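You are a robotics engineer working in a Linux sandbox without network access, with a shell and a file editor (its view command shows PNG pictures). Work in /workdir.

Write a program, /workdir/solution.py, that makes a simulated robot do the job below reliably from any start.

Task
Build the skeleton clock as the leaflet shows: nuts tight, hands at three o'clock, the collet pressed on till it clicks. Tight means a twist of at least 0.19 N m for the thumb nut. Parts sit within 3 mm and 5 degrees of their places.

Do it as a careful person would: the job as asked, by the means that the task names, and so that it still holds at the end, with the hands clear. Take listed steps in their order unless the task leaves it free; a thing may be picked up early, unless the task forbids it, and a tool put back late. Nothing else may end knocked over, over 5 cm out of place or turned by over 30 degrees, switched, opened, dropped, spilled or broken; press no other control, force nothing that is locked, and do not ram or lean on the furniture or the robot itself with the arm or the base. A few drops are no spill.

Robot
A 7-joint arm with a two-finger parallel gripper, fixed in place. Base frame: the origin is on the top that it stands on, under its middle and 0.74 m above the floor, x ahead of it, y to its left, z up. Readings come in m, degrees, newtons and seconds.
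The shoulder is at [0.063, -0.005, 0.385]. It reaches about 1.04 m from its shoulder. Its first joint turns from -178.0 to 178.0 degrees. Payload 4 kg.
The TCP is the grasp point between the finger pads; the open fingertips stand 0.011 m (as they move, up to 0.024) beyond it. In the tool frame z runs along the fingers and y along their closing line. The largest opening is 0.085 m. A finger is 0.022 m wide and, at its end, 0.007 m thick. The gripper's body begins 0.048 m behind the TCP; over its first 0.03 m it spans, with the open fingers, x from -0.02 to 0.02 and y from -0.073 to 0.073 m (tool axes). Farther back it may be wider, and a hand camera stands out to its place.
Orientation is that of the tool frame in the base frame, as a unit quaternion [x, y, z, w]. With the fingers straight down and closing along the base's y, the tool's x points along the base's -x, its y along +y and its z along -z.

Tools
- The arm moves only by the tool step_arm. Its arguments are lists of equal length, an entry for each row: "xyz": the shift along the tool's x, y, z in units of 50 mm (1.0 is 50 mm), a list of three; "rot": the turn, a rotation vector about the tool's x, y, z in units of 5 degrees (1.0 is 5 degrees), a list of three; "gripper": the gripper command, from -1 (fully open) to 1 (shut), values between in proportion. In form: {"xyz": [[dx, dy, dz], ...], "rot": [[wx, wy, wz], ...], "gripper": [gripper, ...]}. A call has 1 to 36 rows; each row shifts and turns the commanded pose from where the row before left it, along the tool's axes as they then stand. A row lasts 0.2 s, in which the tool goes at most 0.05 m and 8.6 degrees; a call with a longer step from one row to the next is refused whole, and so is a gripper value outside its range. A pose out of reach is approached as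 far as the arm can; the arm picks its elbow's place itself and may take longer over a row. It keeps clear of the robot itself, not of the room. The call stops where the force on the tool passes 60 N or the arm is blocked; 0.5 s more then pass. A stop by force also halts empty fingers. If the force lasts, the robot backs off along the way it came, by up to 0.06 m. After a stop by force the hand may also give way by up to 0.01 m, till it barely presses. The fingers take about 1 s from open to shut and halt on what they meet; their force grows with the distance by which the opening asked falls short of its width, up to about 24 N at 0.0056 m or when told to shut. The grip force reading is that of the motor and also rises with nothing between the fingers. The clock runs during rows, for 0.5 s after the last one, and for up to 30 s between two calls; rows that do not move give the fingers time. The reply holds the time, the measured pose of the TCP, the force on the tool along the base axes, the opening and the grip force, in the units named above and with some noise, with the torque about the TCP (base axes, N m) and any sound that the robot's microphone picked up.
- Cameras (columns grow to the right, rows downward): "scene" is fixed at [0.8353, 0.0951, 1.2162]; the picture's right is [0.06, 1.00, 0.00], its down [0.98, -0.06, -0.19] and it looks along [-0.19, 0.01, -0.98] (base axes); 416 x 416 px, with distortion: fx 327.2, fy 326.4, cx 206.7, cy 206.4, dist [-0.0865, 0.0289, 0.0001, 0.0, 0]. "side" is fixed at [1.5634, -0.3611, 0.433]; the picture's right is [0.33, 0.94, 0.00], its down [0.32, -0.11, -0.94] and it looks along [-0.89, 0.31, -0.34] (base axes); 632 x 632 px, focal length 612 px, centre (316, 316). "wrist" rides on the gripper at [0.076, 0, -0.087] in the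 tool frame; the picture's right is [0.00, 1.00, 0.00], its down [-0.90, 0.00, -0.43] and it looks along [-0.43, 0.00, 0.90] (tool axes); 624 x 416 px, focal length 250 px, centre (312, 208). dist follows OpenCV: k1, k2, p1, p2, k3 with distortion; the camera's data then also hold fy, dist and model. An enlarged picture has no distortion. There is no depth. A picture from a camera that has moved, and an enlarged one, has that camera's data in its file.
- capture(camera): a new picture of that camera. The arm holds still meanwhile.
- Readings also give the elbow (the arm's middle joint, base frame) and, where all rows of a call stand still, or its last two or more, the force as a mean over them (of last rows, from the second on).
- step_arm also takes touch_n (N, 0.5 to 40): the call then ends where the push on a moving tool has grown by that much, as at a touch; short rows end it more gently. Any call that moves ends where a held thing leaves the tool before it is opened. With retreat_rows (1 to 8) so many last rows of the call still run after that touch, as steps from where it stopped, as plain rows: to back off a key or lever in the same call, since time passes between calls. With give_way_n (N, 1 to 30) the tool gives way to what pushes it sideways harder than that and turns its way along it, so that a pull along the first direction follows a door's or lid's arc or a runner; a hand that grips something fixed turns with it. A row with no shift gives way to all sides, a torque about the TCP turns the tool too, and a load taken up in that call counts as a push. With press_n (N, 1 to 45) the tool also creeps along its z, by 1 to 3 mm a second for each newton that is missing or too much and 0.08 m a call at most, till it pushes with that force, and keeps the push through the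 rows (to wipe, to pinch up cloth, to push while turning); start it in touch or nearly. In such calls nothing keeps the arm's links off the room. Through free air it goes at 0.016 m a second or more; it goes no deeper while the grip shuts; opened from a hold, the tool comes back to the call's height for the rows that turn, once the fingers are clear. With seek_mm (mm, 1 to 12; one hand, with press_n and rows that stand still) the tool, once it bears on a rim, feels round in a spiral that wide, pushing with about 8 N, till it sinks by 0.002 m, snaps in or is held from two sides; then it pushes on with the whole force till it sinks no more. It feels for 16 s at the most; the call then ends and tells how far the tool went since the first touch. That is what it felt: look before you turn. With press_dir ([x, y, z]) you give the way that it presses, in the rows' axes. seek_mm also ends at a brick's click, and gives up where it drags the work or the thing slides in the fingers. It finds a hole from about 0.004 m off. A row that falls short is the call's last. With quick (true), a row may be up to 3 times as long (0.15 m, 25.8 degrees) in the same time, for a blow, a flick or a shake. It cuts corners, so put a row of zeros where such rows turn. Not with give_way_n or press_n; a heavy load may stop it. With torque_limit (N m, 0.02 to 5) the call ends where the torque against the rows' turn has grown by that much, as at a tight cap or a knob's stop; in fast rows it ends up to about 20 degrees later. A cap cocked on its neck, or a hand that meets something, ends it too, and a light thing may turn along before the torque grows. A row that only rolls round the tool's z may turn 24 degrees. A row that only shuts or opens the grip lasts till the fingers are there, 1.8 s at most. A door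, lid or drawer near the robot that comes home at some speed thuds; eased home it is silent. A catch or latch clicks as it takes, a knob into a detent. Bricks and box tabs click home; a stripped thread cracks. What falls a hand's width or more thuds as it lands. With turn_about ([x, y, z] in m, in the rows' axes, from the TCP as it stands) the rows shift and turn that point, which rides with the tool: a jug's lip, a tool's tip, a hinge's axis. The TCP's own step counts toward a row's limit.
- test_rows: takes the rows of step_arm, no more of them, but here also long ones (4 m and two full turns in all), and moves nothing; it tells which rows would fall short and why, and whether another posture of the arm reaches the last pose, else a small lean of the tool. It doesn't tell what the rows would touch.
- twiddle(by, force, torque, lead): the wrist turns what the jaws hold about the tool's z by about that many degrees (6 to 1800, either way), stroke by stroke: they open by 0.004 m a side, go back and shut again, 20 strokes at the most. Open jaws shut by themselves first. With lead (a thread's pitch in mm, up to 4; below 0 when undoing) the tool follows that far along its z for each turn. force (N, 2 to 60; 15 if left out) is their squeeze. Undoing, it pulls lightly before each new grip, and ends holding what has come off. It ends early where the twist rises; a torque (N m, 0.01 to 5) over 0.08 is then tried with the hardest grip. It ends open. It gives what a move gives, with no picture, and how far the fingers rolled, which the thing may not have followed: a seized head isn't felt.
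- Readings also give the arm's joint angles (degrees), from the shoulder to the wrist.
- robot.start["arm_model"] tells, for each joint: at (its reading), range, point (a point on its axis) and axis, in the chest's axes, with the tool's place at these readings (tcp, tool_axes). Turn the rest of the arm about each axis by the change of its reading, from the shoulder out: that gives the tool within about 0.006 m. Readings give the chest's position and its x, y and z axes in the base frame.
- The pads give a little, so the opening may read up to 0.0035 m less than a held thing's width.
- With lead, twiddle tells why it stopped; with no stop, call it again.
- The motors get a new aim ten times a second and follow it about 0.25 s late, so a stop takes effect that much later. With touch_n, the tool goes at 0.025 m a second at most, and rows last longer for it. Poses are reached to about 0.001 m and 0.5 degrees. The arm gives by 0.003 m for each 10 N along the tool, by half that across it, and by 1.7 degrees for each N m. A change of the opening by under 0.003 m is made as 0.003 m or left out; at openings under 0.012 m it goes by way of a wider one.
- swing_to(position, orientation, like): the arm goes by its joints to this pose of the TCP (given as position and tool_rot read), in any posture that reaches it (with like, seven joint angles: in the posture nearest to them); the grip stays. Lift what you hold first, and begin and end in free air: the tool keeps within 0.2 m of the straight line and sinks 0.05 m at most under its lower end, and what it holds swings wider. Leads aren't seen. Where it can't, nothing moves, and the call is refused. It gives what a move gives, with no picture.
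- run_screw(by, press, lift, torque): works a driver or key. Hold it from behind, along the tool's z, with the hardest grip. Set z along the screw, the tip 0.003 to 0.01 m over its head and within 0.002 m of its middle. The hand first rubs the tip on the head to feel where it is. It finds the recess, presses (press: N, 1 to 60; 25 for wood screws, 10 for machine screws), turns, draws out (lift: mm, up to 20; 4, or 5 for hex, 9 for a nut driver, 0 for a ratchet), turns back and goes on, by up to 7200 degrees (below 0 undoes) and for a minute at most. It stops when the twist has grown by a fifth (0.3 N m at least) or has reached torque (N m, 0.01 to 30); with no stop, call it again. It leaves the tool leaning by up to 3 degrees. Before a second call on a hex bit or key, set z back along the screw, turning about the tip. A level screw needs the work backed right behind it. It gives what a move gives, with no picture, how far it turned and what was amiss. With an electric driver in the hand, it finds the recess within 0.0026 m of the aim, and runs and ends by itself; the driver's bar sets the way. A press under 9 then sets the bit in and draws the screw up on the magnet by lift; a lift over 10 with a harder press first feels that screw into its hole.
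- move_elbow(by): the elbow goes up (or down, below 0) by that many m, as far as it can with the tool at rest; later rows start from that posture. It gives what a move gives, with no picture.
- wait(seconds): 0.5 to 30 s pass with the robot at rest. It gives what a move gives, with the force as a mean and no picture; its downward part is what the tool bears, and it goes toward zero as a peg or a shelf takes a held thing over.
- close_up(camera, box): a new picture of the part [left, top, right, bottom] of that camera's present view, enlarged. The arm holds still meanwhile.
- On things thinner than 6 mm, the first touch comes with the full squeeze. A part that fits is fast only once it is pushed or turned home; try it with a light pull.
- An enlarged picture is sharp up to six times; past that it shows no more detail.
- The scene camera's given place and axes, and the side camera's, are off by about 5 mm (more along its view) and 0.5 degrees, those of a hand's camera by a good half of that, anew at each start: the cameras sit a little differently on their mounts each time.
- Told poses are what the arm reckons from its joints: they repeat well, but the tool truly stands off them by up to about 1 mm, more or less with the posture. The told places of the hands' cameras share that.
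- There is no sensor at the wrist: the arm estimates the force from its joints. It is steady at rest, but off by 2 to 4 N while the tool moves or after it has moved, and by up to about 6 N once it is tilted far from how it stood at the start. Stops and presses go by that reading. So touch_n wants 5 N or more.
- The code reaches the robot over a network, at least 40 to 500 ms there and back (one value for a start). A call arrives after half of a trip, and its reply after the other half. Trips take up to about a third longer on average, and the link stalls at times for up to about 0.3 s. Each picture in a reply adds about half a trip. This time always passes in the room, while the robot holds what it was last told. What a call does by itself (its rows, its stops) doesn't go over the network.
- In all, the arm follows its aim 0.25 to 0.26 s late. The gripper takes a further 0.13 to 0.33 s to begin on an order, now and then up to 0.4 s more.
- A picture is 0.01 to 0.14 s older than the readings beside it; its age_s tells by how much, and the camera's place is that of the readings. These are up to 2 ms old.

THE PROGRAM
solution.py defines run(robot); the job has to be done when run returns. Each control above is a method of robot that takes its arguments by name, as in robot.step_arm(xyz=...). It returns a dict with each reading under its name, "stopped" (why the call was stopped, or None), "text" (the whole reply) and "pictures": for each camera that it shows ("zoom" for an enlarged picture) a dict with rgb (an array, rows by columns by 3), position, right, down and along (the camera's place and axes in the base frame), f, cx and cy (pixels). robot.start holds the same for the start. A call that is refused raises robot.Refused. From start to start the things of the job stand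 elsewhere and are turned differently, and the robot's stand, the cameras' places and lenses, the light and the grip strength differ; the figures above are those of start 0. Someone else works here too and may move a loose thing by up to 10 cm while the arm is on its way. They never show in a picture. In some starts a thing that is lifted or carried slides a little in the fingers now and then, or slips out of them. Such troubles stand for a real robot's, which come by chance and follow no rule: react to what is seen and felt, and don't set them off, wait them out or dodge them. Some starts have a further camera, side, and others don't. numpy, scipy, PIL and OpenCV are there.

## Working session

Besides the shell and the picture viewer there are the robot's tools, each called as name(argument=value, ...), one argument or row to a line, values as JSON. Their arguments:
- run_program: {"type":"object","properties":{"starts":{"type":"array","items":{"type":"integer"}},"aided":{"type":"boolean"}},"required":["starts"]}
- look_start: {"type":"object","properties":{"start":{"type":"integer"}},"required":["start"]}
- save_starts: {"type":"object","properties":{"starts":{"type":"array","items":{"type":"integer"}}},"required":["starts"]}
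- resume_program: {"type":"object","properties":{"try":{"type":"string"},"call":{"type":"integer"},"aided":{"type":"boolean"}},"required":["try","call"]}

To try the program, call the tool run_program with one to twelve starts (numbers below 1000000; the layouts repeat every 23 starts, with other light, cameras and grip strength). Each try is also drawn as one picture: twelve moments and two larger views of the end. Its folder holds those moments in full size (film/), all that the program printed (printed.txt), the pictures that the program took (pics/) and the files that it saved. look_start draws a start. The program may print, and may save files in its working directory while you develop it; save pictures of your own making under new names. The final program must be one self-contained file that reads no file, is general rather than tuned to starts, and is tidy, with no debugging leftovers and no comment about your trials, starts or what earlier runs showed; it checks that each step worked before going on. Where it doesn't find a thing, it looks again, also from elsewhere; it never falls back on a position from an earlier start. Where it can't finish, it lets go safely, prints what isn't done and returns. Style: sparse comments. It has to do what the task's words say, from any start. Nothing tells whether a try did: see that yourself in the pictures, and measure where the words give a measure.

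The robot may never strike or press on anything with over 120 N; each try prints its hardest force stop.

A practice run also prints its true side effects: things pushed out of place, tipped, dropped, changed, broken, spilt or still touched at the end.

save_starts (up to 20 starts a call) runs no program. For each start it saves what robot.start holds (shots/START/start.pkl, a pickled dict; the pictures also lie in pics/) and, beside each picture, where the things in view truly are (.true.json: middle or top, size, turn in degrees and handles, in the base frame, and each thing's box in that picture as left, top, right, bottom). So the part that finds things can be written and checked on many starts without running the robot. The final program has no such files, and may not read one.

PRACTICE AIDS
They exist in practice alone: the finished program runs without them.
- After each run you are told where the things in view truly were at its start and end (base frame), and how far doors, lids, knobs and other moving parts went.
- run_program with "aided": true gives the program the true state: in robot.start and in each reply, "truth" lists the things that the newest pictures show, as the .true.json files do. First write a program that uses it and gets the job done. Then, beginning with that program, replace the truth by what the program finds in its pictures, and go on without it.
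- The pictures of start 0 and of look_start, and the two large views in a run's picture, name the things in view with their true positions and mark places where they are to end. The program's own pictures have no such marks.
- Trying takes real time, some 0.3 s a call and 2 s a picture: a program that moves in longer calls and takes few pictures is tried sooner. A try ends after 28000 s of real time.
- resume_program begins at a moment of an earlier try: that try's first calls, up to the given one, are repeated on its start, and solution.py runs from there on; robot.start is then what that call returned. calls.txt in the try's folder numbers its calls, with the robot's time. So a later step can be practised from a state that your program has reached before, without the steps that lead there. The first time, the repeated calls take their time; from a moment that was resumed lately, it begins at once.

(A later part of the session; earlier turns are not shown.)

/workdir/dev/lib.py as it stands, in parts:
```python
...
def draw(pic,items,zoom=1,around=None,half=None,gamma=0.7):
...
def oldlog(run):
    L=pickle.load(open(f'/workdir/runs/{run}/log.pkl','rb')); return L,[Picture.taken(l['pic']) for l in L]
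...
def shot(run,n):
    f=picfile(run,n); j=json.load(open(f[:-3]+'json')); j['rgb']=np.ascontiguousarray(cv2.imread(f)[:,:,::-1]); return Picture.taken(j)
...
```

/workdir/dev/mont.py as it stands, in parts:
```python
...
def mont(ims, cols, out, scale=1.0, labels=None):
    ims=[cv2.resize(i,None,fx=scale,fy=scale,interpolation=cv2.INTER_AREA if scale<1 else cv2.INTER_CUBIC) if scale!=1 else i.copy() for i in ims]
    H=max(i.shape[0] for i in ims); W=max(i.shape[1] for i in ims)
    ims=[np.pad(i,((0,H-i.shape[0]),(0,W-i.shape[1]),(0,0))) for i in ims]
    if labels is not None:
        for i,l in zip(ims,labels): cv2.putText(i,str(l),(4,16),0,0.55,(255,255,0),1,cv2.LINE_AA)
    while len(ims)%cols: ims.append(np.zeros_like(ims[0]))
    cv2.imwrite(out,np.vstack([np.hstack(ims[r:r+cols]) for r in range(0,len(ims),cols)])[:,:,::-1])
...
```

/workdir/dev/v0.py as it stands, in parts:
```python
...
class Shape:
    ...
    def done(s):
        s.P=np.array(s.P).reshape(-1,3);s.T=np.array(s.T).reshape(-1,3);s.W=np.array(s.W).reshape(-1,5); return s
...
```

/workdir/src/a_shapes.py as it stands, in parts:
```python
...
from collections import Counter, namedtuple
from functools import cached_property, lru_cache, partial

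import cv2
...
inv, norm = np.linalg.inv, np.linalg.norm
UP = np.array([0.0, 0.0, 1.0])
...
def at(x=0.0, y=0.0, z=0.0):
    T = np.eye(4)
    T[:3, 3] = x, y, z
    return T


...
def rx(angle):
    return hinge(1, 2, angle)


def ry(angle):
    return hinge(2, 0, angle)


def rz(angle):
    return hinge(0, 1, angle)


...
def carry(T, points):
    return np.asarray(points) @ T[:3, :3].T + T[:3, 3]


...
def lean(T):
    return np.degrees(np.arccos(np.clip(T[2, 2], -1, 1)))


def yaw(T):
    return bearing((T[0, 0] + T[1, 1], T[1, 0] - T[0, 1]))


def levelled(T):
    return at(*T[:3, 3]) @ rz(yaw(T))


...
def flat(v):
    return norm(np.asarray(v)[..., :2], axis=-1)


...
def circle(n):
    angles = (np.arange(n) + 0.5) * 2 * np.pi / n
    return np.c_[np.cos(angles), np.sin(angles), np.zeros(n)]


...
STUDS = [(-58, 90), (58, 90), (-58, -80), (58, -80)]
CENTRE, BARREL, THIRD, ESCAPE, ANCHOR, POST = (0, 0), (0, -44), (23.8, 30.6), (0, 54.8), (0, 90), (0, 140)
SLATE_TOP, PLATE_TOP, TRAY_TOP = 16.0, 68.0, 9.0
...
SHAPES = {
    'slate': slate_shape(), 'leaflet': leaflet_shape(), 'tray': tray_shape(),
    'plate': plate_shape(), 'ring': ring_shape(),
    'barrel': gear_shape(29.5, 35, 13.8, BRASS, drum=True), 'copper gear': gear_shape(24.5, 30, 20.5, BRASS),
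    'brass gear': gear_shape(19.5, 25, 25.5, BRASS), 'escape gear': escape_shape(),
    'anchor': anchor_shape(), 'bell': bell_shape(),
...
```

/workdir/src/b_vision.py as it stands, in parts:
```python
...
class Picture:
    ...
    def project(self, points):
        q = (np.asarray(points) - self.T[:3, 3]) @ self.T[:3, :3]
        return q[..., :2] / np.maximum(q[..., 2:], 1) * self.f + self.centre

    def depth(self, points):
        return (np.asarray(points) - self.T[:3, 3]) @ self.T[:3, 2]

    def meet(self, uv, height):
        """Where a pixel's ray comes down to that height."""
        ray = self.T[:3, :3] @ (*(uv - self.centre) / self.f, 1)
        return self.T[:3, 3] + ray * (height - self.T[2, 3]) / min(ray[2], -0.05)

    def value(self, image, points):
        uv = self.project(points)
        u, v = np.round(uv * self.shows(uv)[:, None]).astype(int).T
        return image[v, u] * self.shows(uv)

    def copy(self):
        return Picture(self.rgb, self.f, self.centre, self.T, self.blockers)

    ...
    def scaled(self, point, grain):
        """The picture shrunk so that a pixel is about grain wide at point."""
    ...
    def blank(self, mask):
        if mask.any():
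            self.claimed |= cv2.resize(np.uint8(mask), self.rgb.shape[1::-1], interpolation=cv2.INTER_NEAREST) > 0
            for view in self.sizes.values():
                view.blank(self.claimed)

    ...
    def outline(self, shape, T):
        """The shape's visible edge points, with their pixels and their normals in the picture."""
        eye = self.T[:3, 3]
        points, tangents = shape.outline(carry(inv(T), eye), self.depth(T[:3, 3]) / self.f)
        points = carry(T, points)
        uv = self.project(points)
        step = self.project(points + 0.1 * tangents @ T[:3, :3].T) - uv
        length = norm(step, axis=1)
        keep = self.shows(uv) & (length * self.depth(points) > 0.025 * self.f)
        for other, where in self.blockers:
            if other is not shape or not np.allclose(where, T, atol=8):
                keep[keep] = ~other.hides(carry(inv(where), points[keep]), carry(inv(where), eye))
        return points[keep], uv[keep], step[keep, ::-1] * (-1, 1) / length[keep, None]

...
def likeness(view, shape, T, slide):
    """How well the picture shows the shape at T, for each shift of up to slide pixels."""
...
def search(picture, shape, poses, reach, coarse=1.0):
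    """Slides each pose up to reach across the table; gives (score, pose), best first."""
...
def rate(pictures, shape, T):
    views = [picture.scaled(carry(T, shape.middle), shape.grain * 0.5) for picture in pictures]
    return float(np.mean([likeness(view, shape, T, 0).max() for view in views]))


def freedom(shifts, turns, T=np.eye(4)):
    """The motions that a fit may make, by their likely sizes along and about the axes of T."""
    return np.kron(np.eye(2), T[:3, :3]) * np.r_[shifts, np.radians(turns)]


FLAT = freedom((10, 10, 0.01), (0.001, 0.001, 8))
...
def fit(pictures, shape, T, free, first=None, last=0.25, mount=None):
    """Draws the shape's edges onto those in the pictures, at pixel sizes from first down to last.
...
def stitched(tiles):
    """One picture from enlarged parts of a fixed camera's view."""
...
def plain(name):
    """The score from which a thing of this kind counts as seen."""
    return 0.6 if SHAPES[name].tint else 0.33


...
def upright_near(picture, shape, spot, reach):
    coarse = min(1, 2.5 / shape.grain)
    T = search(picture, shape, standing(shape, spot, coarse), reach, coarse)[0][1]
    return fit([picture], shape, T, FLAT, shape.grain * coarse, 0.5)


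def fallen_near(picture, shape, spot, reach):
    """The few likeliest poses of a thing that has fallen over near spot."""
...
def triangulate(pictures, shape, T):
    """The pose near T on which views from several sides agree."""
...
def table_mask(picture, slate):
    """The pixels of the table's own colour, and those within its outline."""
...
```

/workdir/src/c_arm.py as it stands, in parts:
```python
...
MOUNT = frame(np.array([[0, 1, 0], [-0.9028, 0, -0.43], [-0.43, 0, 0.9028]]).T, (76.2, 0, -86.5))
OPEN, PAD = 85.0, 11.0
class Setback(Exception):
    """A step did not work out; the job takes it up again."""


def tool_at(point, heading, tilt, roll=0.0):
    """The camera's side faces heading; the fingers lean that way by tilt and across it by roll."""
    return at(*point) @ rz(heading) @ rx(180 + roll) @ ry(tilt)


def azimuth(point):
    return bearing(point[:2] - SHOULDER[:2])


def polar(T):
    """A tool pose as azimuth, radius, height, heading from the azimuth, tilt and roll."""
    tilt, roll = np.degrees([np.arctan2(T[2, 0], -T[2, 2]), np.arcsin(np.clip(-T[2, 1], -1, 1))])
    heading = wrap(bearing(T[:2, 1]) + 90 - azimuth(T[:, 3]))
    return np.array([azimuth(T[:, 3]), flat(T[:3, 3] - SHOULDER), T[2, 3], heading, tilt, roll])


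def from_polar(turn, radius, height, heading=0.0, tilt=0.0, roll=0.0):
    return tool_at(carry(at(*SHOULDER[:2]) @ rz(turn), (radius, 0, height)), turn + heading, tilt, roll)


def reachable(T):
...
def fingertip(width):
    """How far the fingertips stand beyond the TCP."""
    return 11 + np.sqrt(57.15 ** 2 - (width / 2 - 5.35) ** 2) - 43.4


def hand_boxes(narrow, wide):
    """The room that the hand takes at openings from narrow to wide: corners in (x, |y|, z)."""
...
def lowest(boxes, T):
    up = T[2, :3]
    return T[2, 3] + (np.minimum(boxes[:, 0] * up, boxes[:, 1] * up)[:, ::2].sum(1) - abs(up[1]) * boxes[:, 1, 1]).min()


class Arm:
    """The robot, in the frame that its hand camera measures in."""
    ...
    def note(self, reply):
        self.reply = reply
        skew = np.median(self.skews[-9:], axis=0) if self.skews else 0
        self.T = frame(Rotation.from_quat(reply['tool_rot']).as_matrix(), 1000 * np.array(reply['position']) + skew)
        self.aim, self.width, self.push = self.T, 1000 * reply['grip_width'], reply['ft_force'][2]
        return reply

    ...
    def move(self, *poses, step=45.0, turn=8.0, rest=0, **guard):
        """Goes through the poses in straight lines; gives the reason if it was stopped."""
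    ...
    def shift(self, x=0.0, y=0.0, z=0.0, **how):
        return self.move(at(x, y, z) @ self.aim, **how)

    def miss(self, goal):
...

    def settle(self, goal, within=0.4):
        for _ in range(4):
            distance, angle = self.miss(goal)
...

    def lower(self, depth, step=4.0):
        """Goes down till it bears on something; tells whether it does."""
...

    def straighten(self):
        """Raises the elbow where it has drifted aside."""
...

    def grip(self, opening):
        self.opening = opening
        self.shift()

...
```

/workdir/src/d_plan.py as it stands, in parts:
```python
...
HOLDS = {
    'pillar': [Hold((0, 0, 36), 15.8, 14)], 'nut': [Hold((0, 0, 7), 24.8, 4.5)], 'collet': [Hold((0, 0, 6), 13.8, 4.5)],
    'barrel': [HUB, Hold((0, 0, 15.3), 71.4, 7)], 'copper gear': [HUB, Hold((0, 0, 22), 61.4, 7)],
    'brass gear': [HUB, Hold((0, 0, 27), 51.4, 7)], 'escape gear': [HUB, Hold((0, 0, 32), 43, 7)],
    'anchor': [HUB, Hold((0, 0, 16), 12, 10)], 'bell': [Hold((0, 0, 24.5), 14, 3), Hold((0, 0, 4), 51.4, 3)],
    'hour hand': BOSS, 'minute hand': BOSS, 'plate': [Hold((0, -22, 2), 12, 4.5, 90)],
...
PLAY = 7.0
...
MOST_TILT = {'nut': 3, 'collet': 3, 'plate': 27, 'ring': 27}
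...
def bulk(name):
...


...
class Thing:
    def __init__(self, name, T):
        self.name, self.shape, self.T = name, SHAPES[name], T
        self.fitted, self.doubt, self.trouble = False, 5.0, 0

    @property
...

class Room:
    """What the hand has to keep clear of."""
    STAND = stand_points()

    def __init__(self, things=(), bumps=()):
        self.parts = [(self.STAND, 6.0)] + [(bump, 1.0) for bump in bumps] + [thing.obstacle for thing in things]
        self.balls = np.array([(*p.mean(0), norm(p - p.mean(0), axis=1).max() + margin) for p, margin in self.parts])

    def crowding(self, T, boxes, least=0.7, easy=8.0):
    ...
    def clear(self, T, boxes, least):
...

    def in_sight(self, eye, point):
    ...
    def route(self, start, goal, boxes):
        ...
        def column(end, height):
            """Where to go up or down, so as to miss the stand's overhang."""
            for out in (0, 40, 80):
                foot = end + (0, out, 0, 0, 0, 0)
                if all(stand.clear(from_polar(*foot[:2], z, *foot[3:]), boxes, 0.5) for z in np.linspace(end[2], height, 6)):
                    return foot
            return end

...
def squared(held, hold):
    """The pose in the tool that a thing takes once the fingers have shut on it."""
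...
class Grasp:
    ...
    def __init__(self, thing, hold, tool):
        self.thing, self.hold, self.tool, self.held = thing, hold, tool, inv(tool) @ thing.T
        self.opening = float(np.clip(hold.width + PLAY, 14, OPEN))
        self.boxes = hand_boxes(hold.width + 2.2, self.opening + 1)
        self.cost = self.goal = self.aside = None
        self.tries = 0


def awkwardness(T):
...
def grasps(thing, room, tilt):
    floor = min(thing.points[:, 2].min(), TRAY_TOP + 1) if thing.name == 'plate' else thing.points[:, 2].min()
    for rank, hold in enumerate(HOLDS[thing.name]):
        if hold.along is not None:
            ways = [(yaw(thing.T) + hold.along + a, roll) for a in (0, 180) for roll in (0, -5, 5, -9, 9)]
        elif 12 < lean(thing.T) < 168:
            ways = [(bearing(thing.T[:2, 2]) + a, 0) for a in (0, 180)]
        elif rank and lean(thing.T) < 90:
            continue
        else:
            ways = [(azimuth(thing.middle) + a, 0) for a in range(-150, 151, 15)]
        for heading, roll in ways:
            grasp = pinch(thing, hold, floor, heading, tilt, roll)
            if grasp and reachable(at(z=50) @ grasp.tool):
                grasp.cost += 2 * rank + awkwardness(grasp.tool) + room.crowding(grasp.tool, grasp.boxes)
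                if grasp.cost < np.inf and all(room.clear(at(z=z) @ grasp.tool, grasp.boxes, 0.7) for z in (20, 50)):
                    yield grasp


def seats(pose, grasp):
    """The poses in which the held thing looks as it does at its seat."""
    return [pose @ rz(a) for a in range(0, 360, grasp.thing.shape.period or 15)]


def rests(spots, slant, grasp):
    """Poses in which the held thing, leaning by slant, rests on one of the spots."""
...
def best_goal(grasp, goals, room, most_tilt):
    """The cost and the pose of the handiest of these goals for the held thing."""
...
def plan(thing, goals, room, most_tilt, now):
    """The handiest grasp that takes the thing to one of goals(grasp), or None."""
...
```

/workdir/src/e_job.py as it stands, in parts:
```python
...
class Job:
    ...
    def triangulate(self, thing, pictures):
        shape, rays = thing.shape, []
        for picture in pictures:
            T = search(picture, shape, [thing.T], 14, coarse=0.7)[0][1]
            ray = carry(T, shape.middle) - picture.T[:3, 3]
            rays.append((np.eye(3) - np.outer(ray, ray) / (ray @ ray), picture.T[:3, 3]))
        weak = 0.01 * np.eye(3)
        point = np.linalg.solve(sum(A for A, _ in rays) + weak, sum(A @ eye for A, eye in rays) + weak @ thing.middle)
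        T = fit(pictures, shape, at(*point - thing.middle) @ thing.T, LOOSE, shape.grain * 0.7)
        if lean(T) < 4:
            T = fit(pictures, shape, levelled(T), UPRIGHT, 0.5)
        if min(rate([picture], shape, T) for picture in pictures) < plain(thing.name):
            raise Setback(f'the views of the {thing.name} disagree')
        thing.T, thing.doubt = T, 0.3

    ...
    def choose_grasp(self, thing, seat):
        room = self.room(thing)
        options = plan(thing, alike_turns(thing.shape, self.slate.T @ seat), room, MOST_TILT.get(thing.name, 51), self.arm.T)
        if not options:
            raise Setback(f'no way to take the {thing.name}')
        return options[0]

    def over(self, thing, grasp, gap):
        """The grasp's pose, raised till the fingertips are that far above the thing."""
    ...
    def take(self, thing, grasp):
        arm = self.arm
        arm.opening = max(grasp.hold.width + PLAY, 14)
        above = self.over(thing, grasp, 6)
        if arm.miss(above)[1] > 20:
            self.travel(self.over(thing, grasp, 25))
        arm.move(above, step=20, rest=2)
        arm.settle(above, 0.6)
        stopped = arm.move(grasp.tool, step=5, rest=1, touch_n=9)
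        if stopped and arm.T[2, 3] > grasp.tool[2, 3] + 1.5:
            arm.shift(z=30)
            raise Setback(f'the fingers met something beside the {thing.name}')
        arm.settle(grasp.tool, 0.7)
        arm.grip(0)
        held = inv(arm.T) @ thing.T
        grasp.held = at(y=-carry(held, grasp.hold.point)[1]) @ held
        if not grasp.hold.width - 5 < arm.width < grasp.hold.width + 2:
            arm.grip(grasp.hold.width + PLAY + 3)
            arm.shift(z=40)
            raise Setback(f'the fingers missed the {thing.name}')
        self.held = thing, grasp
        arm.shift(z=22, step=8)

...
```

```bash
cd /workdir; mv src/e_job.py tmp/e_job_old.py
cat > src/e_bench.py <<'EOF'


# ---------------------------------------------------------------- finding things

# A step of the leaflet: the part, its seat on the slate, and the top of the pins that it goes over.
Step = namedtuple('Step', 'name seat top')
STEPS = [
    *[Step('pillar', at(*spot, SLATE_TOP), 79) for spot in STUDS],
    Step('barrel', at(*BARREL, SLATE_TOP), 77),
    Step('copper gear', at(*CENTRE, SLATE_TOP), 108),
    Step('brass gear', at(*THIRD, SLATE_TOP), 71),
    Step('escape gear', at(*ESCAPE, SLATE_TOP), 71),
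    Step('anchor', at(*ANCHOR, SLATE_TOP), 71),
    Step('plate', at(z=PLATE_TOP - 4), 108),
    Step('bell', at(*POST, 36), 68),
    *[Step('nut', at(*spot, PLATE_TOP), 79) for spot in STUDS],
    Step('ring', at(z=PLATE_TOP), 108),
    Step('hour hand', at(z=78) @ rz(-90), 108),
    Step('minute hand', at(z=88), 108),
    Step('collet', at(z=98), 108),
]
KIT = Counter([step.name for step in STEPS] + ['slate', 'leaflet', 'tray', 'tray'])
LOOKALIKES = [('pillar', 'nut', 'collet'), ('barrel', 'copper gear', 'brass gear'),
              ('anchor', 'hour hand', 'minute hand'), ('escape gear', 'bell'), ('plate',), ('ring',)]
SMALL = sum(LOOKALIKES[:4], ())


def parallax(point, A, B):
    a, b = A[:3, 3] - point, B[:3, 3] - point
    return np.degrees(np.arctan2(norm(np.cross(a, b)), a @ b))


class Bench:
    """Keeps track of what lies where, and moves the hand among it."""

    def __init__(self, robot):
        self.arm, self.things, self.bumps, self.mirages = Arm(robot), [], [], []
        self.slate = self.grasp = self.drift = self.spots = None
        self.surveys = 0

    def room(self, without=None):
        return Room([t for t in self.things if t is not without], self.bumps)

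    def named(self, name):
        return [t for t in self.things if t.name == name and not t.fitted]

    def support(self, point):
        for thing, low, high, top in ([(self.slate, (-75, -99), (75, 150), SLATE_TOP)] * bool(self.slate) +
                                      [(tray, (-137, -160), (137, 160), TRAY_TOP) for tray in self.named('tray')]):
            place = carry(inv(thing.T), point)[:2]
            if (place > low).all() and (place < high).all():
                return top
        return 0.0

    def boxes(self):
        boxes = hand_boxes(0, max(self.arm.width, self.arm.opening))
        if self.grasp:
            points = carry(self.grasp.held, bulk(self.grasp.thing.name))
            points[:, 1] = np.abs(points[:, 1])
            boxes = np.r_[boxes, [[points.min(0) * (1, 0, 1), points.max(0)]]]
        return boxes

    def check_grip(self):
        if self.grasp and self.arm.width < 2:
            thing, self.grasp = self.grasp.thing, None
            place = carry(self.arm.T @ thing.held, thing.shape.middle)
            thing.T, thing.doubt = at(*place[:2], self.support(place)) @ at(*-thing.shape.middle * (1, 1, 0)), 15.0
            self.arm.opening = 40
            raise Setback(f'the {thing.name} slipped out')

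    def travel(self, goal):
        arm = self.arm
        for _ in range(2):
            arm.straighten()
            route = self.room(self.grasp and self.grasp.thing).route(arm.aim, goal, self.boxes())
            stopped = arm.move(*route, step=40, rest=3)
            self.check_grip()
            if not stopped and max(arm.miss(goal)) < 3.5:
                return
            arm.unwind()
        raise Setback('the arm did not get there')

    def look(self, point=None, half=None):
        picture = self.arm.look(point, half)
        if self.grasp:
            self.grasp.thing.T = self.arm.T @ self.grasp.held
        near = self.arm.T[:3, 3] if point is None else point
        picture.blockers += [(t.shape, t.T) for t in self.things if t.doubt <= 1 and t.name not in ('tray', 'leaflet')
                             and norm(t.middle - near) < t.shape.radius + 90]
        return picture

    def view(self, point, half, distance=100, unlike=None):
        """A picture of what lies around point, from another direction than that of the camera unlike."""
        def cost(T):
            return awkwardness(T) + self.arm.miss(T)[1] / 40 + self.arm.miss(T)[0] / 200 + norm(T[:3, 3] - point) / 15

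        self.arm.opening = self.arm.opening if self.grasp else 60
        room, boxes = self.room(self.grasp and self.grasp.thing), self.boxes()
        poses = [tool_at(point, azimuth(point) + heading, tilt) @ at(-15, side, -distance - more)
                 for heading in range(-90, 91, 30) for tilt in (-15, 0, 15, 30, 45)
                 for side in (-85, 85) for more in (0, 40, 90, 150)]
        for T in sorted(poses, key=cost):
            if unlike is None or parallax(point, T @ MOUNT, unlike) > 28:
                if reachable(T) and lowest(boxes, T) > 40 and room.clear(T, boxes, 10):
                    if room.in_sight((T @ MOUNT)[:3, 3], point):
                        self.travel(T)
                        return self.look(point, half)
        raise Setback('no place to look from')

    # -- from afar

    def gather(self, picture, names, centre, radius, surplus, fallen=False):
        """Looks for those things of the named kinds that are not accounted for."""
        missing = [name for name in (KIT - Counter(t.name for t in self.things)).elements() if name in names]
        for _, name, T in discover(picture, missing, centre, radius, surplus, fallen):
            thing = Thing(name, T)
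            height = self.support(thing.middle) if name in HOLDS else 0
            height += 12 * (name == 'plate' and height == TRAY_TOP) + thing.middle[2] - thing.points[:, 2].min()
            thing.T = at(*picture.meet(picture.project(thing.middle), height) - thing.middle) @ T
            self.things.append(thing)

    def move_slate(self, T):
        for thing in self.things:
            if thing.fitted:
                thing.T = T @ inv(self.slate.T) @ thing.T
        self.slate.T = T

    def survey(self):
        """Takes stock with the fixed camera, the arm drawn back."""
        self.travel(from_polar((np.clip(azimuth(self.arm.T[:, 3]), -40, 40), -55, 55)[self.surveys % 3], 240, 450))
        self.surveys += 1
        picture = self.arm.overview()
        if self.drift is not None:
            picture.T = self.drift @ picture.T
        for thing in list(self.things):
            if not thing.fitted and thing.name != 'peg' and not (self.grasp and thing is self.grasp.thing):
                score, T = search(picture, thing.shape, [thing.T], 25)[0]
                if score < 0.8 * plain(thing.name) or flat(T[:, 3] - thing.T[:, 3]) > 12:
                    self.things.remove(thing)
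        self.claim(picture, [t for t in self.things if t.name in ('leaflet', 'slate')])
        self.gather(picture, ['slate', 'leaflet'], (450, 0), 700, 0.05)
        if self.slate not in self.things:
            self.adopt_slate()
        table, within = table_mask(picture, self.slate.T)
        bare, middle = picture.copy(), self.slate.middle
        for view in (picture, bare):
            view.blank(~within)
        self.claim(bare, self.named('tray'))
        self.gather(bare, ['tray'], middle, 500, 0)
        parts = [t for t in self.things + self.mirages if t.name in HOLDS]
        self.claim(picture, parts)
        self.gather(picture, ['plate', 'ring'], middle, 650, 0.1)
        self.gather(picture, SMALL, middle, 700, 0.15)
        self.claim(bare, [t for t in self.things + self.mirages if t.name not in ('slate', 'tray')])
        self.gather(picture, SMALL, middle, 700, -0.08, fallen=True)
        self.chart(picture, table)

    def adopt_slate(self):
        if not self.named('slate'):
            self.things += [self.slate] * bool(self.slate)
            raise Setback('the slate is not in view')
        found = self.named('slate')[0]
        if self.slate:
            self.move_slate(found.T)
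        self.slate = found

    @staticmethod
    def claim(picture, things):
        for thing in things:
            picture.claim(thing.shape, thing.T)

    def chart(self, picture, table):
        """Notes places to put things down, each with the radius that is free around it."""
        grid = np.array([from_polar(a, r, 0)[:3, 3] for r in range(300, 621, 20) for a in np.arange(-120, 121, 1200 / r)])
        free = picture.value(cv2.distanceTransform(np.uint8(table), cv2.DIST_L2, 3), grid) * picture.depth(grid) / picture.f
        for tray in self.named('tray'):
            inset = ((137, 160) - np.abs(carry(inv(tray.T), grid)[:, :2])).min(1)
            grid[inset > 0, 2], free[inset > 0] = TRAY_TOP, inset[inset > 0]
        for thing in self.things:
            if thing.name != 'tray':
                free = np.minimum(free, clearance(grid, thing) - 25 * (lean(thing.T) > 7))
        self.spots = np.c_[grid, free][free > 12]

    def free_spots(self, thing):
        spots, free = self.spots[:, :3], self.spots[:, 3]
        for other in self.things:
            if other is not thing and other.name != 'tray':
                free = np.minimum(free, clearance(spots, other))
        spare, chosen = free - flat(bulk(thing.name) - thing.shape.middle).max(), []
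        for i in np.argsort(flat(spots - thing.middle) / 60 - np.minimum(spare, 40)):
            if spare[i] > 8 and len(chosen) < 4 and all(norm(spots[i] - spot) > 60 for spot in chosen):
                chosen.append(spots[i])
        return chosen

    def scan(self, point, name):
        """Looks for a missing part with the hand's camera."""
        point = np.r_[point[:2], 0]
        picture = self.view(point, None, 230)
        self.claim(picture, [t for t in self.things + self.mirages if t.name not in ('slate', 'tray')])
        self.gather(picture, [name], point, 150, -0.03, fallen=True)

    def find(self, name):
        """Looks all round till a loose part of that kind is known; tells whether one is."""
        ahead = azimuth(self.slate.middle)
        places = [from_polar(ahead + a, r, 0)[:3, 3] for r, step in ((480, 28), (720, 19), (270, 45))
                  for a in step * np.array([0, 1, -1, 2, -2, 3, -3])]
        sweep = [self.survey, self.survey] + [partial(self.scan, place, name) for place in places]
        for look in sweep + [self.mirages.clear, self.survey]:
            if not self.named(name):
                with suppress(Setback):
                    look()
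        return bool(self.named(name))

    # -- the slate

    def calibrate(self):
        """Measures the slate, and how the camera sits on the hand, from several sides."""
        slate, arm, pictures = self.slate, self.arm, []
        guess, middle = slate.middle, carry(slate.T, (0, 30, 40))
        for heading, tilt, height in ((-75, 0, 220), (0, 12, 200), (75, 0, 220), (0, -15, 260)):
            T = tool_at(middle, azimuth(middle) + heading, tilt) @ at(-35, 0, 40 - height)
            while not self.room(self.grasp and self.grasp.thing).clear(T, self.boxes(), 15):
                T = at(z=20) @ T
            if reachable(T):
                self.travel(T)
                pictures.append(self.look(middle, 150))
                T = search(pictures[-1], slate.shape, [slate.T @ rz(a) for a in (-2, 0, 2)], 35, 0.3)[0][1]
                self.move_slate(fit(pictures[-1:], slate.shape, T, FLAT, 2.5))
        before = pictures[0].T
        T = fit(pictures, slate.shape, slate.T, freedom((10, 10, 0.4), (0.05, 0.05, 5)), 3.0,
                mount=freedom((3,) * 3, (0.4,) * 3))
        if not all(self.slate_stays(picture, T) for picture in pictures[:2]):
            self.survey()
            raise Setback('the slate has moved')
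        self.move_slate(T)
        arm.seating, slate.doubt = arm.seating @ inv(before) @ pictures[0].T, 0.0
        if self.drift is None:
            self.drift = at(*(slate.middle - guess)[:2])
            self.spots[:, :3] = carry(self.drift, self.spots[:, :3])
            for thing in self.things:
                if thing is not slate:
                    thing.T = self.drift @ thing.T

    def slate_stays(self, picture, T):
        score, found = search(picture, self.slate.shape, [T], 30, 0.3)[0]
        return score > 0.4 and flat(found[:, 3] - T[:, 3]) < 6

    def track_slate(self, pictures, first):
        self.move_slate(fit(pictures, self.slate.shape, self.slate.T, freedom((3, 3, 0.7), (0.03, 0.03, 1)), first))

    # -- from close by

    def refresh(self, picture, thing):
        """Brings the loose things around this one up to date."""
        for other in sorted(self.things, key=lambda t: -t.shape.radius):
            near = norm(other.middle - thing.middle) < other.shape.radius + 70
            if near and other.doubt > 1 and other not in (thing, self.slate) and other.name != 'leaflet':
                coarse = min(1, 2.5 / other.shape.grain)
                T = search(picture, other.shape, [other.T], 12, coarse)[0][1]
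                T = fit([picture], other.shape, T, FLAT, other.shape.grain * coarse, 0.5)
                if rate([picture], other.shape, T) > plain(other.name):
                    other.T, other.doubt = T, 1.0

    def identify(self, thing):
        """Settles from close by what the thing is and how it lies; gives the pictures."""
        def best(options):
            return max(((rate(pictures, SHAPES[name], T) / plain(name) + 0.03 * (name == thing.name), name, T)
                        for name, T in options), key=lambda option: option[0])

        spot, reach = np.r_[thing.middle[:2], thing.points[:, 2].min()], 18 + max(thing.doubt, 4)
        thing.doubt, half = max(thing.doubt, 5.0), max(75, thing.shape.radius + 30)
        names = next(group for group in LOOKALIKES if thing.name in group)
        pictures = [self.view(thing.middle, half, 100 + thing.shape.radius / 3)]
        self.refresh(pictures[0], thing)
        options = [(name, upright_near(pictures[0], SHAPES[name], spot, reach)) for name in names]
        score, name, T = best(options)
        if (score < 1.3 or lean(thing.T) > 7 or name == 'collet') and name in SMALL:
            if score < 1.3 or name == thing.name:
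                options += [(kind, T) for kind in {name, thing.name} for T in fallen_near(pictures[0], SHAPES[kind], spot, reach)]
            score, name, T = best(options)
            if score > 0.8:
                pictures.append(self.view(carry(T, SHAPES[name].middle), half, unlike=pictures[0].T))
                score, name, T = best([(kind, triangulate(pictures, SHAPES[kind], T)) for kind, T in options])
        if score < 0.95:
            self.things.remove(thing)
            self.mirages.append(thing)
            self.scan(spot, thing.name)
            raise Setback(f'the {thing.name} is not where it was')
        thing.T, thing.doubt = T, 1.5
        if name != thing.name:
            self.rename(thing, name)
            raise Setback(f'that is the {name}')
        return pictures

    def rename(self, thing, name):
        """Gives the thing its true name; another that bore it wrongly takes the old one."""
        doubtful = [other for other in self.named(name) if other.doubt > 1]
        if sum(other.name == name for other in self.things) >= KIT[name] and doubtful:
            self.things.remove(doubtful[-1])
            self.things.append(Thing(thing.name, doubtful[-1].T))
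        thing.name, thing.shape = name, SHAPES[name]
EOF
cat > src/f_job.py <<'EOF'


# ---------------------------------------------------------------- the job

class Job(Bench):
    ATTEMPTS = 14

    def offset(self, thing, step):
        return inv(self.slate.T @ step.seat) @ thing.T

    def on_pin(self, thing, step):
        offset = self.offset(thing, step)
        return flat(offset[:, 3]) < 2.2 and lean(offset) < 5

    def seated(self, thing, step):
        offset = self.offset(thing, step)
        turned = thing.shape.period == 360 and abs(yaw(offset)) > 3.5
        return self.on_pin(thing, step) and abs(offset[2, 3]) < 2 and not turned

    # -- picking up

    def choose_grasp(self, thing, step):
        """A grasp that takes the thing to its seat, or else to a place where it can be taken better."""
        room, now = self.room(thing), self.arm.T
        poses = [thing.T]
        if thing.name == 'pillar' and lean(thing.T) > 45:
            poses.append(thing.T @ at(z=48) @ rx(180))
        ways = [(partial(seats, self.slate.T @ step.seat), MOST_TILT.get(thing.name, 36))]
        ways += [(partial(rests, self.free_spots(thing), slant), 66) for slant in (0, 70, 90) if slant < lean(thing.T) - 20 or not slant]
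        for aside, (goals, most_tilt) in enumerate(ways):
            options = [plan(Thing(thing.name, T), goals, room, most_tilt, now) for T in poses]
            if any(options):
                grasp = min(filter(None, options), key=lambda option: option.cost)
                thing.T, grasp.thing, grasp.aside = grasp.origin, thing, bool(aside)
                return grasp
        self.bumps.clear()
        raise Setback(f'no way to take the {thing.name}')

    def examine(self, thing, step, pictures):
        """Takes a last look from where the fingers set out; gives the grasp."""
        grasp = self.choose_grasp(thing, step)
        above = grasp.tool @ grasp.retreat(25)
        if all(parallax(thing.middle, picture.T, above @ MOUNT) < 18 for picture in pictures):
            pictures.append(self.view(thing.middle, thing.shape.radius + 30, unlike=above @ MOUNT))
        self.arm.opening = min(grasp.opening + 13, OPEN)
        self.travel(above)
        pictures.append(self.look(thing.middle, thing.shape.radius + 18))
        T = triangulate(pictures, thing.shape, thing.T)
        if min(rate([picture], thing.shape, T) for picture in pictures) < 0.8 * plain(thing.name):
            raise Setback(f'the views of the {thing.name} disagree')
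        thing.T, thing.doubt = T, 0.3
        return self.choose_grasp(thing, step)

    def take(self, grasp):
        arm, thing = self.arm, grasp.thing
        near = grasp.tool @ grasp.retreat(6)
        if arm.miss(near)[1] > 20:
            self.travel(grasp.tool @ grasp.retreat(25))
        arm.opening = grasp.opening
        arm.move(near, step=20, rest=2)
        arm.settle(near, 0.6)
        if arm.move(grasp.tool, step=5, rest=1, touch_n=9) and arm.miss(grasp.tool)[0] > 2:
            self.bumps.append(carry(arm.T, [(0, y * (arm.width / 2 + 3), fingertip(arm.width)) for y in (-1, 1)]))
            arm.move(near, step=15)
            raise Setback(f'the fingers met something beside the {thing.name}')
        arm.settle(grasp.tool, 0.7)
        arm.grip(0)
        if not grasp.hold.width - 5 < arm.width < grasp.hold.width + 2.5:
            arm.grip(max(grasp.opening, min(arm.width + PLAY, OPEN)))
            arm.move(near, step=15)
            raise Setback(f'the fingers missed the {thing.name}')
        grasp.held = squared(inv(arm.T) @ thing.T, grasp.hold)
        self.grasp, thing.held = grasp, grasp.held
        if lean(thing.T) < 7 and thing.name != 'plate' and self.support(thing.middle) == TRAY_TOP and not thing.moved:
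            self.things.append(Thing('peg', levelled(thing.T), 0.5))
        thing.moved = True
        arm.shift(z=22, step=8)
        self.check_grip()

    def gauge(self, picture):
        """Measures how the held thing sits between the fingers; tells whether that is plain."""
        grasp, arm, shape = self.grasp, self.arm, self.grasp.thing.shape
        point, down = carry(grasp.held, grasp.hold.point), -arm.T[2, :3] * (1, 0, 1)

        def slid(slide, pivot, roll):
            return arm.T @ at(*point + slide * down) @ ry(pivot) @ rx(roll) @ at(*-point) @ grasp.held

        ways = [(slide, pivot, 0) for slide in range(-4, 15, 2) for pivot in range(-20, 21, 4)]
        if grasp.hold.along is not None:
            ways += [(0, pivot, roll) for pivot in range(-12, 13, 4) for roll in range(-40, 41, 4)]
        coarse = picture.scaled(arm.T[:3, 3], 1.0)
        ways.sort(key=lambda way: -likeness(coarse, shape, slid(*way), 0).max())
        T = fit([picture], shape, slid(0, 0, 0), freedom((0.5, 0.5, 1.0), (0.7, 3, 1), arm.T), 0.8)
        options = [(rate([picture], shape, T) + 0.05, T)]
        for way in ways[:3]:
            free = freedom((1, 0.5, 2), (4 if way[2] else 0.7, 5, 1), arm.T)
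            T = fit([picture], shape, slid(*way), free, 1.2)
            options.append((rate([picture], shape, T), T))
        score, T = max(options, key=lambda option: option[0])
        grasp.thing.T, grasp.held = T, inv(arm.T) @ T
        grasp.thing.held = grasp.held
        return score > 0.85 * plain(grasp.thing.name)

    # -- putting down

    def release(self):
        grasp, arm = self.grasp, self.arm
        self.check_grip()
        grasp.thing.T, grasp.thing.doubt, self.grasp = arm.T @ grasp.held, 1.5, None
        if arm.opening < grasp.opening:
            arm.grip(grasp.opening)
        arm.move(arm.aim @ grasp.retreat(25), step=12, rest=2)

    def set_down(self):
        """Stands the held thing on a free spot, or else back where it came from."""
        grasp, arm, thing = self.grasp, self.arm, self.grasp.thing
        if grasp.goal is None:
            spots = self.free_spots(thing)
            for goals in [rests(spots, slant, grasp) for slant in (0, 70, 90)]:
                if grasp.goal is None:
                    grasp.goal = best_goal(grasp, goals, self.room(thing), 66)[1]
        goal, grasp.goal = grasp.origin if grasp.goal is None else grasp.goal, None
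        self.travel(at(z=35) @ goal @ inv(grasp.held))
        self.gauge(self.look(arm.T[:3, 3], thing.shape.radius + 30))
        tool = goal @ inv(grasp.held)
        if self.room(thing).clear(tool, grasp.boxes, 0) and reachable(tool):
            arm.settle(at(z=25) @ tool, 0.7)
        bears = arm.lower(55)
        self.check_grip()
        thing.T = arm.T @ grasp.held
        if not bears or thing.T[2, 3] > goal[2, 3] + 8 and grasp.tries < 4:
            grasp.tries += 1
            self.spots = self.spots[flat(self.spots - np.r_[thing.middle, 0]) > 40]
            raise Setback(f'no rest for the {thing.name} here')
        self.release()

    def align(self, step):
        """Brings the held thing just over its pins; tells whether it can go down there."""
        grasp, arm, thing = self.grasp, self.arm, self.grasp.thing
        spin = rz(yaw(inv(self.slate.T @ step.seat) @ grasp.goal))

        def hover(height):
            return self.slate.T @ at(z=height - step.seat[2, 3]) @ step.seat @ spin @ inv(grasp.held)

        def fits():
            T = hover(step.seat[2, 3])
            upright = 180 - lean(T) < MOST_TILT.get(thing.name, 36) + 4
            return upright and reachable(T) and self.room(thing).clear(T, hand_boxes(arm.width, grasp.opening), -0.5)

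        self.travel(hover(130))
        high = self.look()
        if not self.slate_stays(high, self.slate.T):
            self.slate.doubt = 5.0
            self.survey()
            raise Setback('the slate has moved')
        if not (self.gauge(high) and fits()):
            return False
        self.track_slate([high], 2.0)
        arm.move(hover(130), hover(step.top + 6), step=15, rest=3)
        self.check_grip()
        wide, close = self.look(), self.look(thing.middle, thing.shape.radius + 12)
        if not (self.gauge(close) and fits()):
            return False
        self.track_slate([high, wide, close], 0.8)
        arm.settle(hover(step.top + 3))
        return True

    def insert(self, step):
        """Lowers the held thing down its pins as far as it goes by itself."""
        grasp, arm, thing = self.grasp, self.arm, self.grasp.thing
        rest = LANDING.get(thing.name, 0)

        def height():
            self.check_grip()
            return (inv(self.slate.T @ step.seat) @ arm.T @ grasp.held)[2, 3] - rest

        for _ in range(3):
            arm.lower(height() + 1.5)
            if height() < 2:
                return
            arm.seek()
        grasp.tries += 1
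        arm.shift(z=max(step.top + 8 - step.seat[2, 3] - rest - height(), 0), step=10)
        raise Setback(f'the {thing.name} did not go down')

    def tighten(self):
        """Runs the nut down its thread till the twist rises, then turns it tight; tells whether it did."""
        arm, tight = self.arm, False
        for _ in range(5):
            arm.straighten()
            tight = arm.twiddle(1800, 0.25)
            if tight or arm.reply['stopped']:
                break
        return tight and arm.twiddle(45, 0.32) or tight

    def press(self, thing):
        """Presses the collet on with the shut fingertips; tells whether it clicked."""
        arm = self.arm
        top = carry(thing.T, (0, 0, 12.2))
        arm.opening = 0
        above = tool_at(top + (fingertip(0) + 6) * UP, azimuth(top) + polar(arm.T)[3], 0)
        self.travel(above)
        arm.settle(above)
        arm.lower(14, step=2)
        clicked = any(arm.press(force) for force in (16, 26, 36, 44))
        arm.opening = 40
        arm.shift(z=30, step=12, rest=2)
        return clicked

    def confirm(self, thing, step):
        """Looks whether the thing sits at its place."""
        thing.doubt = 1.5
        picture = self.look(thing.middle, thing.shape.radius + 20)
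        seat = self.slate.T @ step.seat @ rz(yaw(self.offset(thing, step)))
        starts = [thing.T] + [at(z=z) @ seat for z in (0, 3, 6)]
        poses = [fit([picture], thing.shape, T, freedom((0.4, 0.4, 3), (0.5, 0.5, 5)), 0.8) for T in starts]
        thing.T = max(poses, key=partial(rate, [picture], thing.shape))
        return rate([picture], thing.shape, thing.T) > 0.85 * plain(thing.name) and self.seated(thing, step)

    def fasten(self, thing, step):
        """Finishes a part that is on its pin, lets go, and tells whether the step is done."""
        fast = self.tighten() if thing.name == 'nut' else True
        if self.grasp:
            self.release()
        if thing.name == 'collet':
            fast = self.press(thing)
        if self.confirm(thing, step) and fast:
            thing.fitted, thing.doubt = True, 0.3
        return thing.fitted

    # -- the steps

    def advance(self, step):
        """Makes one go at a step; tells whether it is done."""
        if self.slate is None or self.spots is None:
            self.survey()
        if self.slate.doubt:
            self.calibrate()
        if self.grasp is None:
            if not self.find(step.name):
                raise Missing(f'no loose {step.name} is to be found')
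            seat = carry(self.slate.T, step.seat[:3, 3])
            thing = min(self.named(step.name), key=lambda t: flat(t.middle - seat) * (1 + t.trouble))
            thing.trouble += 1
            pictures = self.identify(thing)
            if self.seated(thing, step) and thing.name not in LANDING:
                thing.fitted, thing.doubt = True, 0.3
                return True
            self.take(self.examine(thing, step, pictures))
        grasp = self.grasp
        if not grasp.aside and (grasp.tries > 1 or not self.align(step)):
            grasp.aside, grasp.goal = True, None
        if grasp.aside:
            self.set_down()
            grasp.thing.trouble = 0
            return False
        self.insert(step)
        return self.fasten(grasp.thing, step)

    def carry_out(self, step):
        self.bumps.clear()
        for _ in range(self.ATTEMPTS):
            try:
                if self.advance(step):
                    return True
            except (Setback, self.arm.robot.Refused):
                pass
            except Missing:
                break
        return False

    def stand_back(self):
        for _ in range(5):
            with suppress(Setback, self.arm.robot.Refused):
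                if self.grasp:
                    self.grasp.goal = None
                    self.set_down()
                self.travel(from_polar(azimuth(self.arm.T[:, 3]), 330, 380))
                return
EOF
cat > src/z_run.py <<'EOF'


def run(robot):
    job = Job(robot)
    left = list(dropwhile(job.carry_out, STEPS))
    job.stand_back()
    if left:
        print('Not done:', ', '.join(step.name for step in left))
EOF
python3 - <<'EOF'
import re
def sub(f,a,b,n=1):
    s=open(f).read(); assert a in s,(f,a); open(f,'w').write(s.replace(a,b,n))
sub('src/a_shapes.py',"from functools import cached_property, lru_cache, partial\n","from contextlib import suppress\nfrom functools import cached_property, lru_cache, partial\nfrom itertools import dropwhile\n")
sub('src/b_vision.py',"if other is not shape or not np.allclose(where, T, atol=8):","if other is not shape or norm(where[:3, 3] - T[:3, 3]) > shape.radius:")
sub('src/c_arm.py','''    """A step did not work out; the job takes it up again."""
''','''    """A step did not work out; the job takes it up again."""


class Missing(Exception):
    """A part is nowhere to be seen."""
''')
sub('src/c_arm.py','''    def grip(self, opening):''','''    def unwind(self):
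        """Rises and takes up the arm's usual posture."""
        self.shift(z=max(0, 400 - self.T[2, 3]))
        turn = azimuth(self.T[:, 3])
        T = from_polar(turn, 420, 400)
        self.note(self.robot.swing_to(position=(T[:3, 3] / 1000).tolist(), like=[float(turn), 20, 0, 85, 0, 75, 0],
                                      orientation=Rotation.from_matrix(T[:3, :3]).as_quat().tolist()))

    def seek(self):
        """Feels round for a pin's way into the held thing."""
        self.shift(rest=3, press_n=8, seek_mm=4, press_dir=(-self.T[2, :3]).tolist())

    def press(self, force):
        """Pushes along the fingers; tells whether something clicked."""
        self.shift(rest=8, press_n=force)
        return 'click' in self.reply['text']

    def twiddle(self, angle, torque):
        """Screws a nut on; tells whether the twist rose to that torque."""
        self.note(self.robot.twiddle(by=angle, force=15, torque=torque, lead=1.0))
        self.opening = self.width
        return 'torque asked' in (self.reply['stopped'] or '')

    def grip(self, opening):''')
sub('src/d_plan.py','''    def __init__(self, name, T):
        self.name, self.shape, self.T = name, SHAPES[name], T
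        self.fitted, self.doubt, self.trouble = False, 5.0, 0
''','''    def __init__(self, name, T, doubt=5.0):
        self.name, self.shape, self.T, self.doubt = name, SHAPES[name], T, doubt
        self.fitted, self.moved, self.trouble = False, False, 0
''')
sub('src/d_plan.py','''class Room:''','''def clearance(places, thing):
    return flat(places[:, None] - thing.points[::3]).min(1)


class Room:''')
sub('src/d_plan.py','''        self.cost = self.goal = self.aside = None
        self.tries = 0
''','''        self.origin, self.tries = thing.T, 0
        self.cost = self.goal = self.aside = None

    def retreat(self, gap):
        """The way back along the fingers till their tips are that far short of the thing."""
        points = carry(self.held, bulk(self.thing.name))
        return at(z=points[np.abs(points[:, 0]) < 25, 2].min() - gap - fingertip(self.hold.width))
''')
sub('src/d_plan.py','''                if grasp.cost < np.inf and all(room.clear(at(z=z) @ grasp.tool, grasp.boxes, 0.7) for z in (20, 50)):
''','''                passing = at(z=22) @ grasp.tool, at(z=50) @ grasp.tool, grasp.tool @ grasp.retreat(25)
                if grasp.cost < np.inf and all(room.clear(T, grasp.boxes, 0.7) for T in passing):
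''')
sub('src/d_plan.py',"for a in range(0, 360, grasp.thing.shape.period or 15)]","for a in range(0, 360, 360 if grasp.thing.shape.period == 360 else 15)]")
sub('src/d_plan.py','"""The poses in which the held thing looks as it does at its seat."""','"""The poses that will do for the held thing at its seat."""')
sub('src/d_plan.py',"for out in (0, 40, 80):","for out in (0, 15, 30, 50, 80):")
sub('src/f_job.py',"class Job(Bench):\n","LANDING = {'nut': 6.0, 'collet': 3.0}\n\n\nclass Job(Bench):\n")
sub('src/e_bench.py','''            thing, self.grasp = self.grasp.thing, None
            place = carry(self.arm.T @ thing.held, thing.shape.middle)
''','''            thing, place, self.grasp = self.grasp.thing, self.arm.T[:3, 3], None
''')
sub('src/f_job.py',"        self.grasp, thing.held = grasp, grasp.held\n","        self.grasp = grasp\n")
sub('src/f_job.py',"        grasp.thing.held = grasp.held\n","")
EOF
cat > dev/t8.py <<'EOF'
exec(open('/workdir/dev/lib.py').read())
class FakeArm:
    def __init__(s,p): s.p=p; s.T=from_polar(0,240,450); s.aim=s.T; s.width=s.opening=60
    def overview(s): return s.p.copy()
_d=discover
def discover(picture,names,centre,radius,surplus,fallen=False):
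    t=time.time(); r=_d(picture,names,centre,radius,surplus,fallen); print('  %.0fs'%(time.time()-t),'fallen' if fallen else '',' '.join(f'{n}:{sc:.2f}'+('/%d'%lean(T) if lean(T)>5 else '') for sc,n,T in r)); return r
def fake(p):
    j=Job.__new__(Job); j.arm=FakeArm(p); j.things,j.bumps,j.mirages=[],[],[]; j.slate=j.grasp=j.drift=j.spots=None; j.surveys=0; j.travel=lambda T:None; return j
if __name__=='__main__':
    ims=[]
    for s in (1,13,14,17):
        p=stitched(oldlog(f'009_start{s}')[1][1:10]) if s!=17 else stitched([shot('011',n) for n in range(5,14)])
        print(s); j=fake(p); j.survey(); 
        print('  missing',KIT-Counter(t.name for t in j.things), 'spots',len(j.spots))
        im=draw(p,[(t.shape,t.T) for t in j.things],0.62)
        for x in j.spots[j.spots[:,3]>40]: cv2.circle(im,tuple((p.project(x[:3])*0.62).astype(int)),1,(255,255,0))
        ims.append(im); pickle.dump([(t.name,t.T) for t in j.things]+[j.spots],open(f'/workdir/tmp/sv{s}.pkl','wb'))
    mont(ims,2,'/workdir/tmp/m.png',1,None)
EOF
python3 dev/t8.py
```

```text
Still running in the background as job /tmp/bash_jobs.1000/0302cfcb2686 (pid 3807).
```

```bash
cat /tmp/bash_jobs.1000/0302cfcb2686/stdout /tmp/bash_jobs.1000/0302cfcb2686/stderr; top -bn1 | head -12
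```

```text
top - 07:06:57 up  2:52,  0 users,  load average: 1.00, 0.90, 0.50
Tasks: 83 total, 2 running, 81 sleep, 0 d-sleep, 0 stopped, 0 zombie
%Cpu(s): 50.0 us,  0.0 sy,  0.0 ni, 50.0 id,  0.0 wa,  0.0 hi,  0.0 si,  0.0 st 
MiB Mem :   3984.7 total,   3486.7 free,    552.2 used,    139.5 buff/cache     
MiB Swap:      0.0 total,      0.0 free,      0.0 used.   3432.5 avail Mem 

  PID USER      PR  NI    VIRT    RES    SHR S  %CPU  %MEM     TIME+ COMMAND
 3815 agent     20   0  715104 336676  54152 R  99.1   8.3   9:48.50 python3.13
    1 root      10 -10   65976  13484   9900 S   0.0   0.3   0:30.59 process_a+
    2 root      20   0       0      0      0 S   0.0   0.0   0:00.00 kthreadd
    3 root      20   0       0      0      0 S   0.0   0.0   0:00.00 pool_work+
    4 root       0 -20       0      0      0 I   0.0   0.0   0:00.00 kworker/R+
```

```bash
kill -- -$(cat /tmp/bash_jobs.1000/0302cfcb2686/pid); cd /workdir; timeout -s INT 150 python3 -u dev/t8.py 2>&1 | tail -30 | cut -c1-400
```

```text
  File "/workdir/dev/t8.py", line 14, in <module>
    print(s); j=fake(p); j.survey();
                         ~~~~~~~~^^
  File "/workdir/src/e_bench.py", line 154, in survey
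    self.gather(picture, SMALL, middle, 700, -0.08, fallen=True)
    ~~~~~~~~~~~^^^^^^^^^^^^^^^^^^^^^^^^^^^^^^^^^^^^^^^^^^^^^^^^^
  File "/workdir/src/e_bench.py", line 114, in gather
    for _, name, T in discover(picture, missing, centre, radius, surplus, fallen):
                      ~~~~~~~~^^^^^^^^^^^^^^^^^^^^^^^^^^^^^^^^^^^^^^^^^^^^^^^^^^^
  File "/workdir/dev/t8.py", line 7, in discover
    t=time.time(); r=_d(picture,names,centre,radius,surplus,fallen); print('  %.0fs'%(time.time()-t),'fallen' if fallen else '',' '.join(f'{n}:{sc:.2f}'+('/%d'%lean(T) if lean(T)>5 else '') for sc,n,T in r)); return r
                     ~~^^^^^^^^^^^^^^^^^^^^^^^^^^^^^^^^^^^^^^^^^^^^
  File "/workdir/src/b_vision.py", line 304, in discover
    cells[cell] = best_in(*cell)
                  ~~~~~~~^^^^^^^
  File "/workdir/src/b_vision.py", line 286, in best_in
    trials += [(pair, TIPPED, 1.6) for pair in search(picture, shape, tumbled(shape, spot, 1.8), reach + 2, 1.4)[:4]]
                                               ~~~~~~^^^^^^^^^^^^^^^^^^^^^^^^^^^^^^^^^^^^^^^^^^^^^^^^^^^^^^^^^^^
  File "/workdir/src/b_vision.py", line 160, in search
    scores = likeness(view, shape, T, slide)
  File "/workdir/src/b_vision.py", line 132, in likeness
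    points, uv, normals = view.outline(shape, T)
                          ~~~~~~~~~~~~^^^^^^^^^^
  File "/workdir/src/b_vision.py", line 87, in outline
    points, tangents = shape.outline(carry(inv(T), eye), self.depth(T[:3, 3]) / self.f)
                       ~~~~~~~~~~~~~^^^^^^^^^^^^^^^^^^^^^^^^^^^^^^^^^^^^^^^^^^^^^^^^^^^
  File "/workdir/src/a_shapes.py", line 191, in outline
    spread, toward = np.arccos(np.clip(cosine, -1, 1)), np.arctan2(eye[1] - y, eye[0] - x)
                                                        ~~~~~~~~~~^^^^^^^^^^^^^^^^^^^^^^^^
KeyboardInterrupt
```

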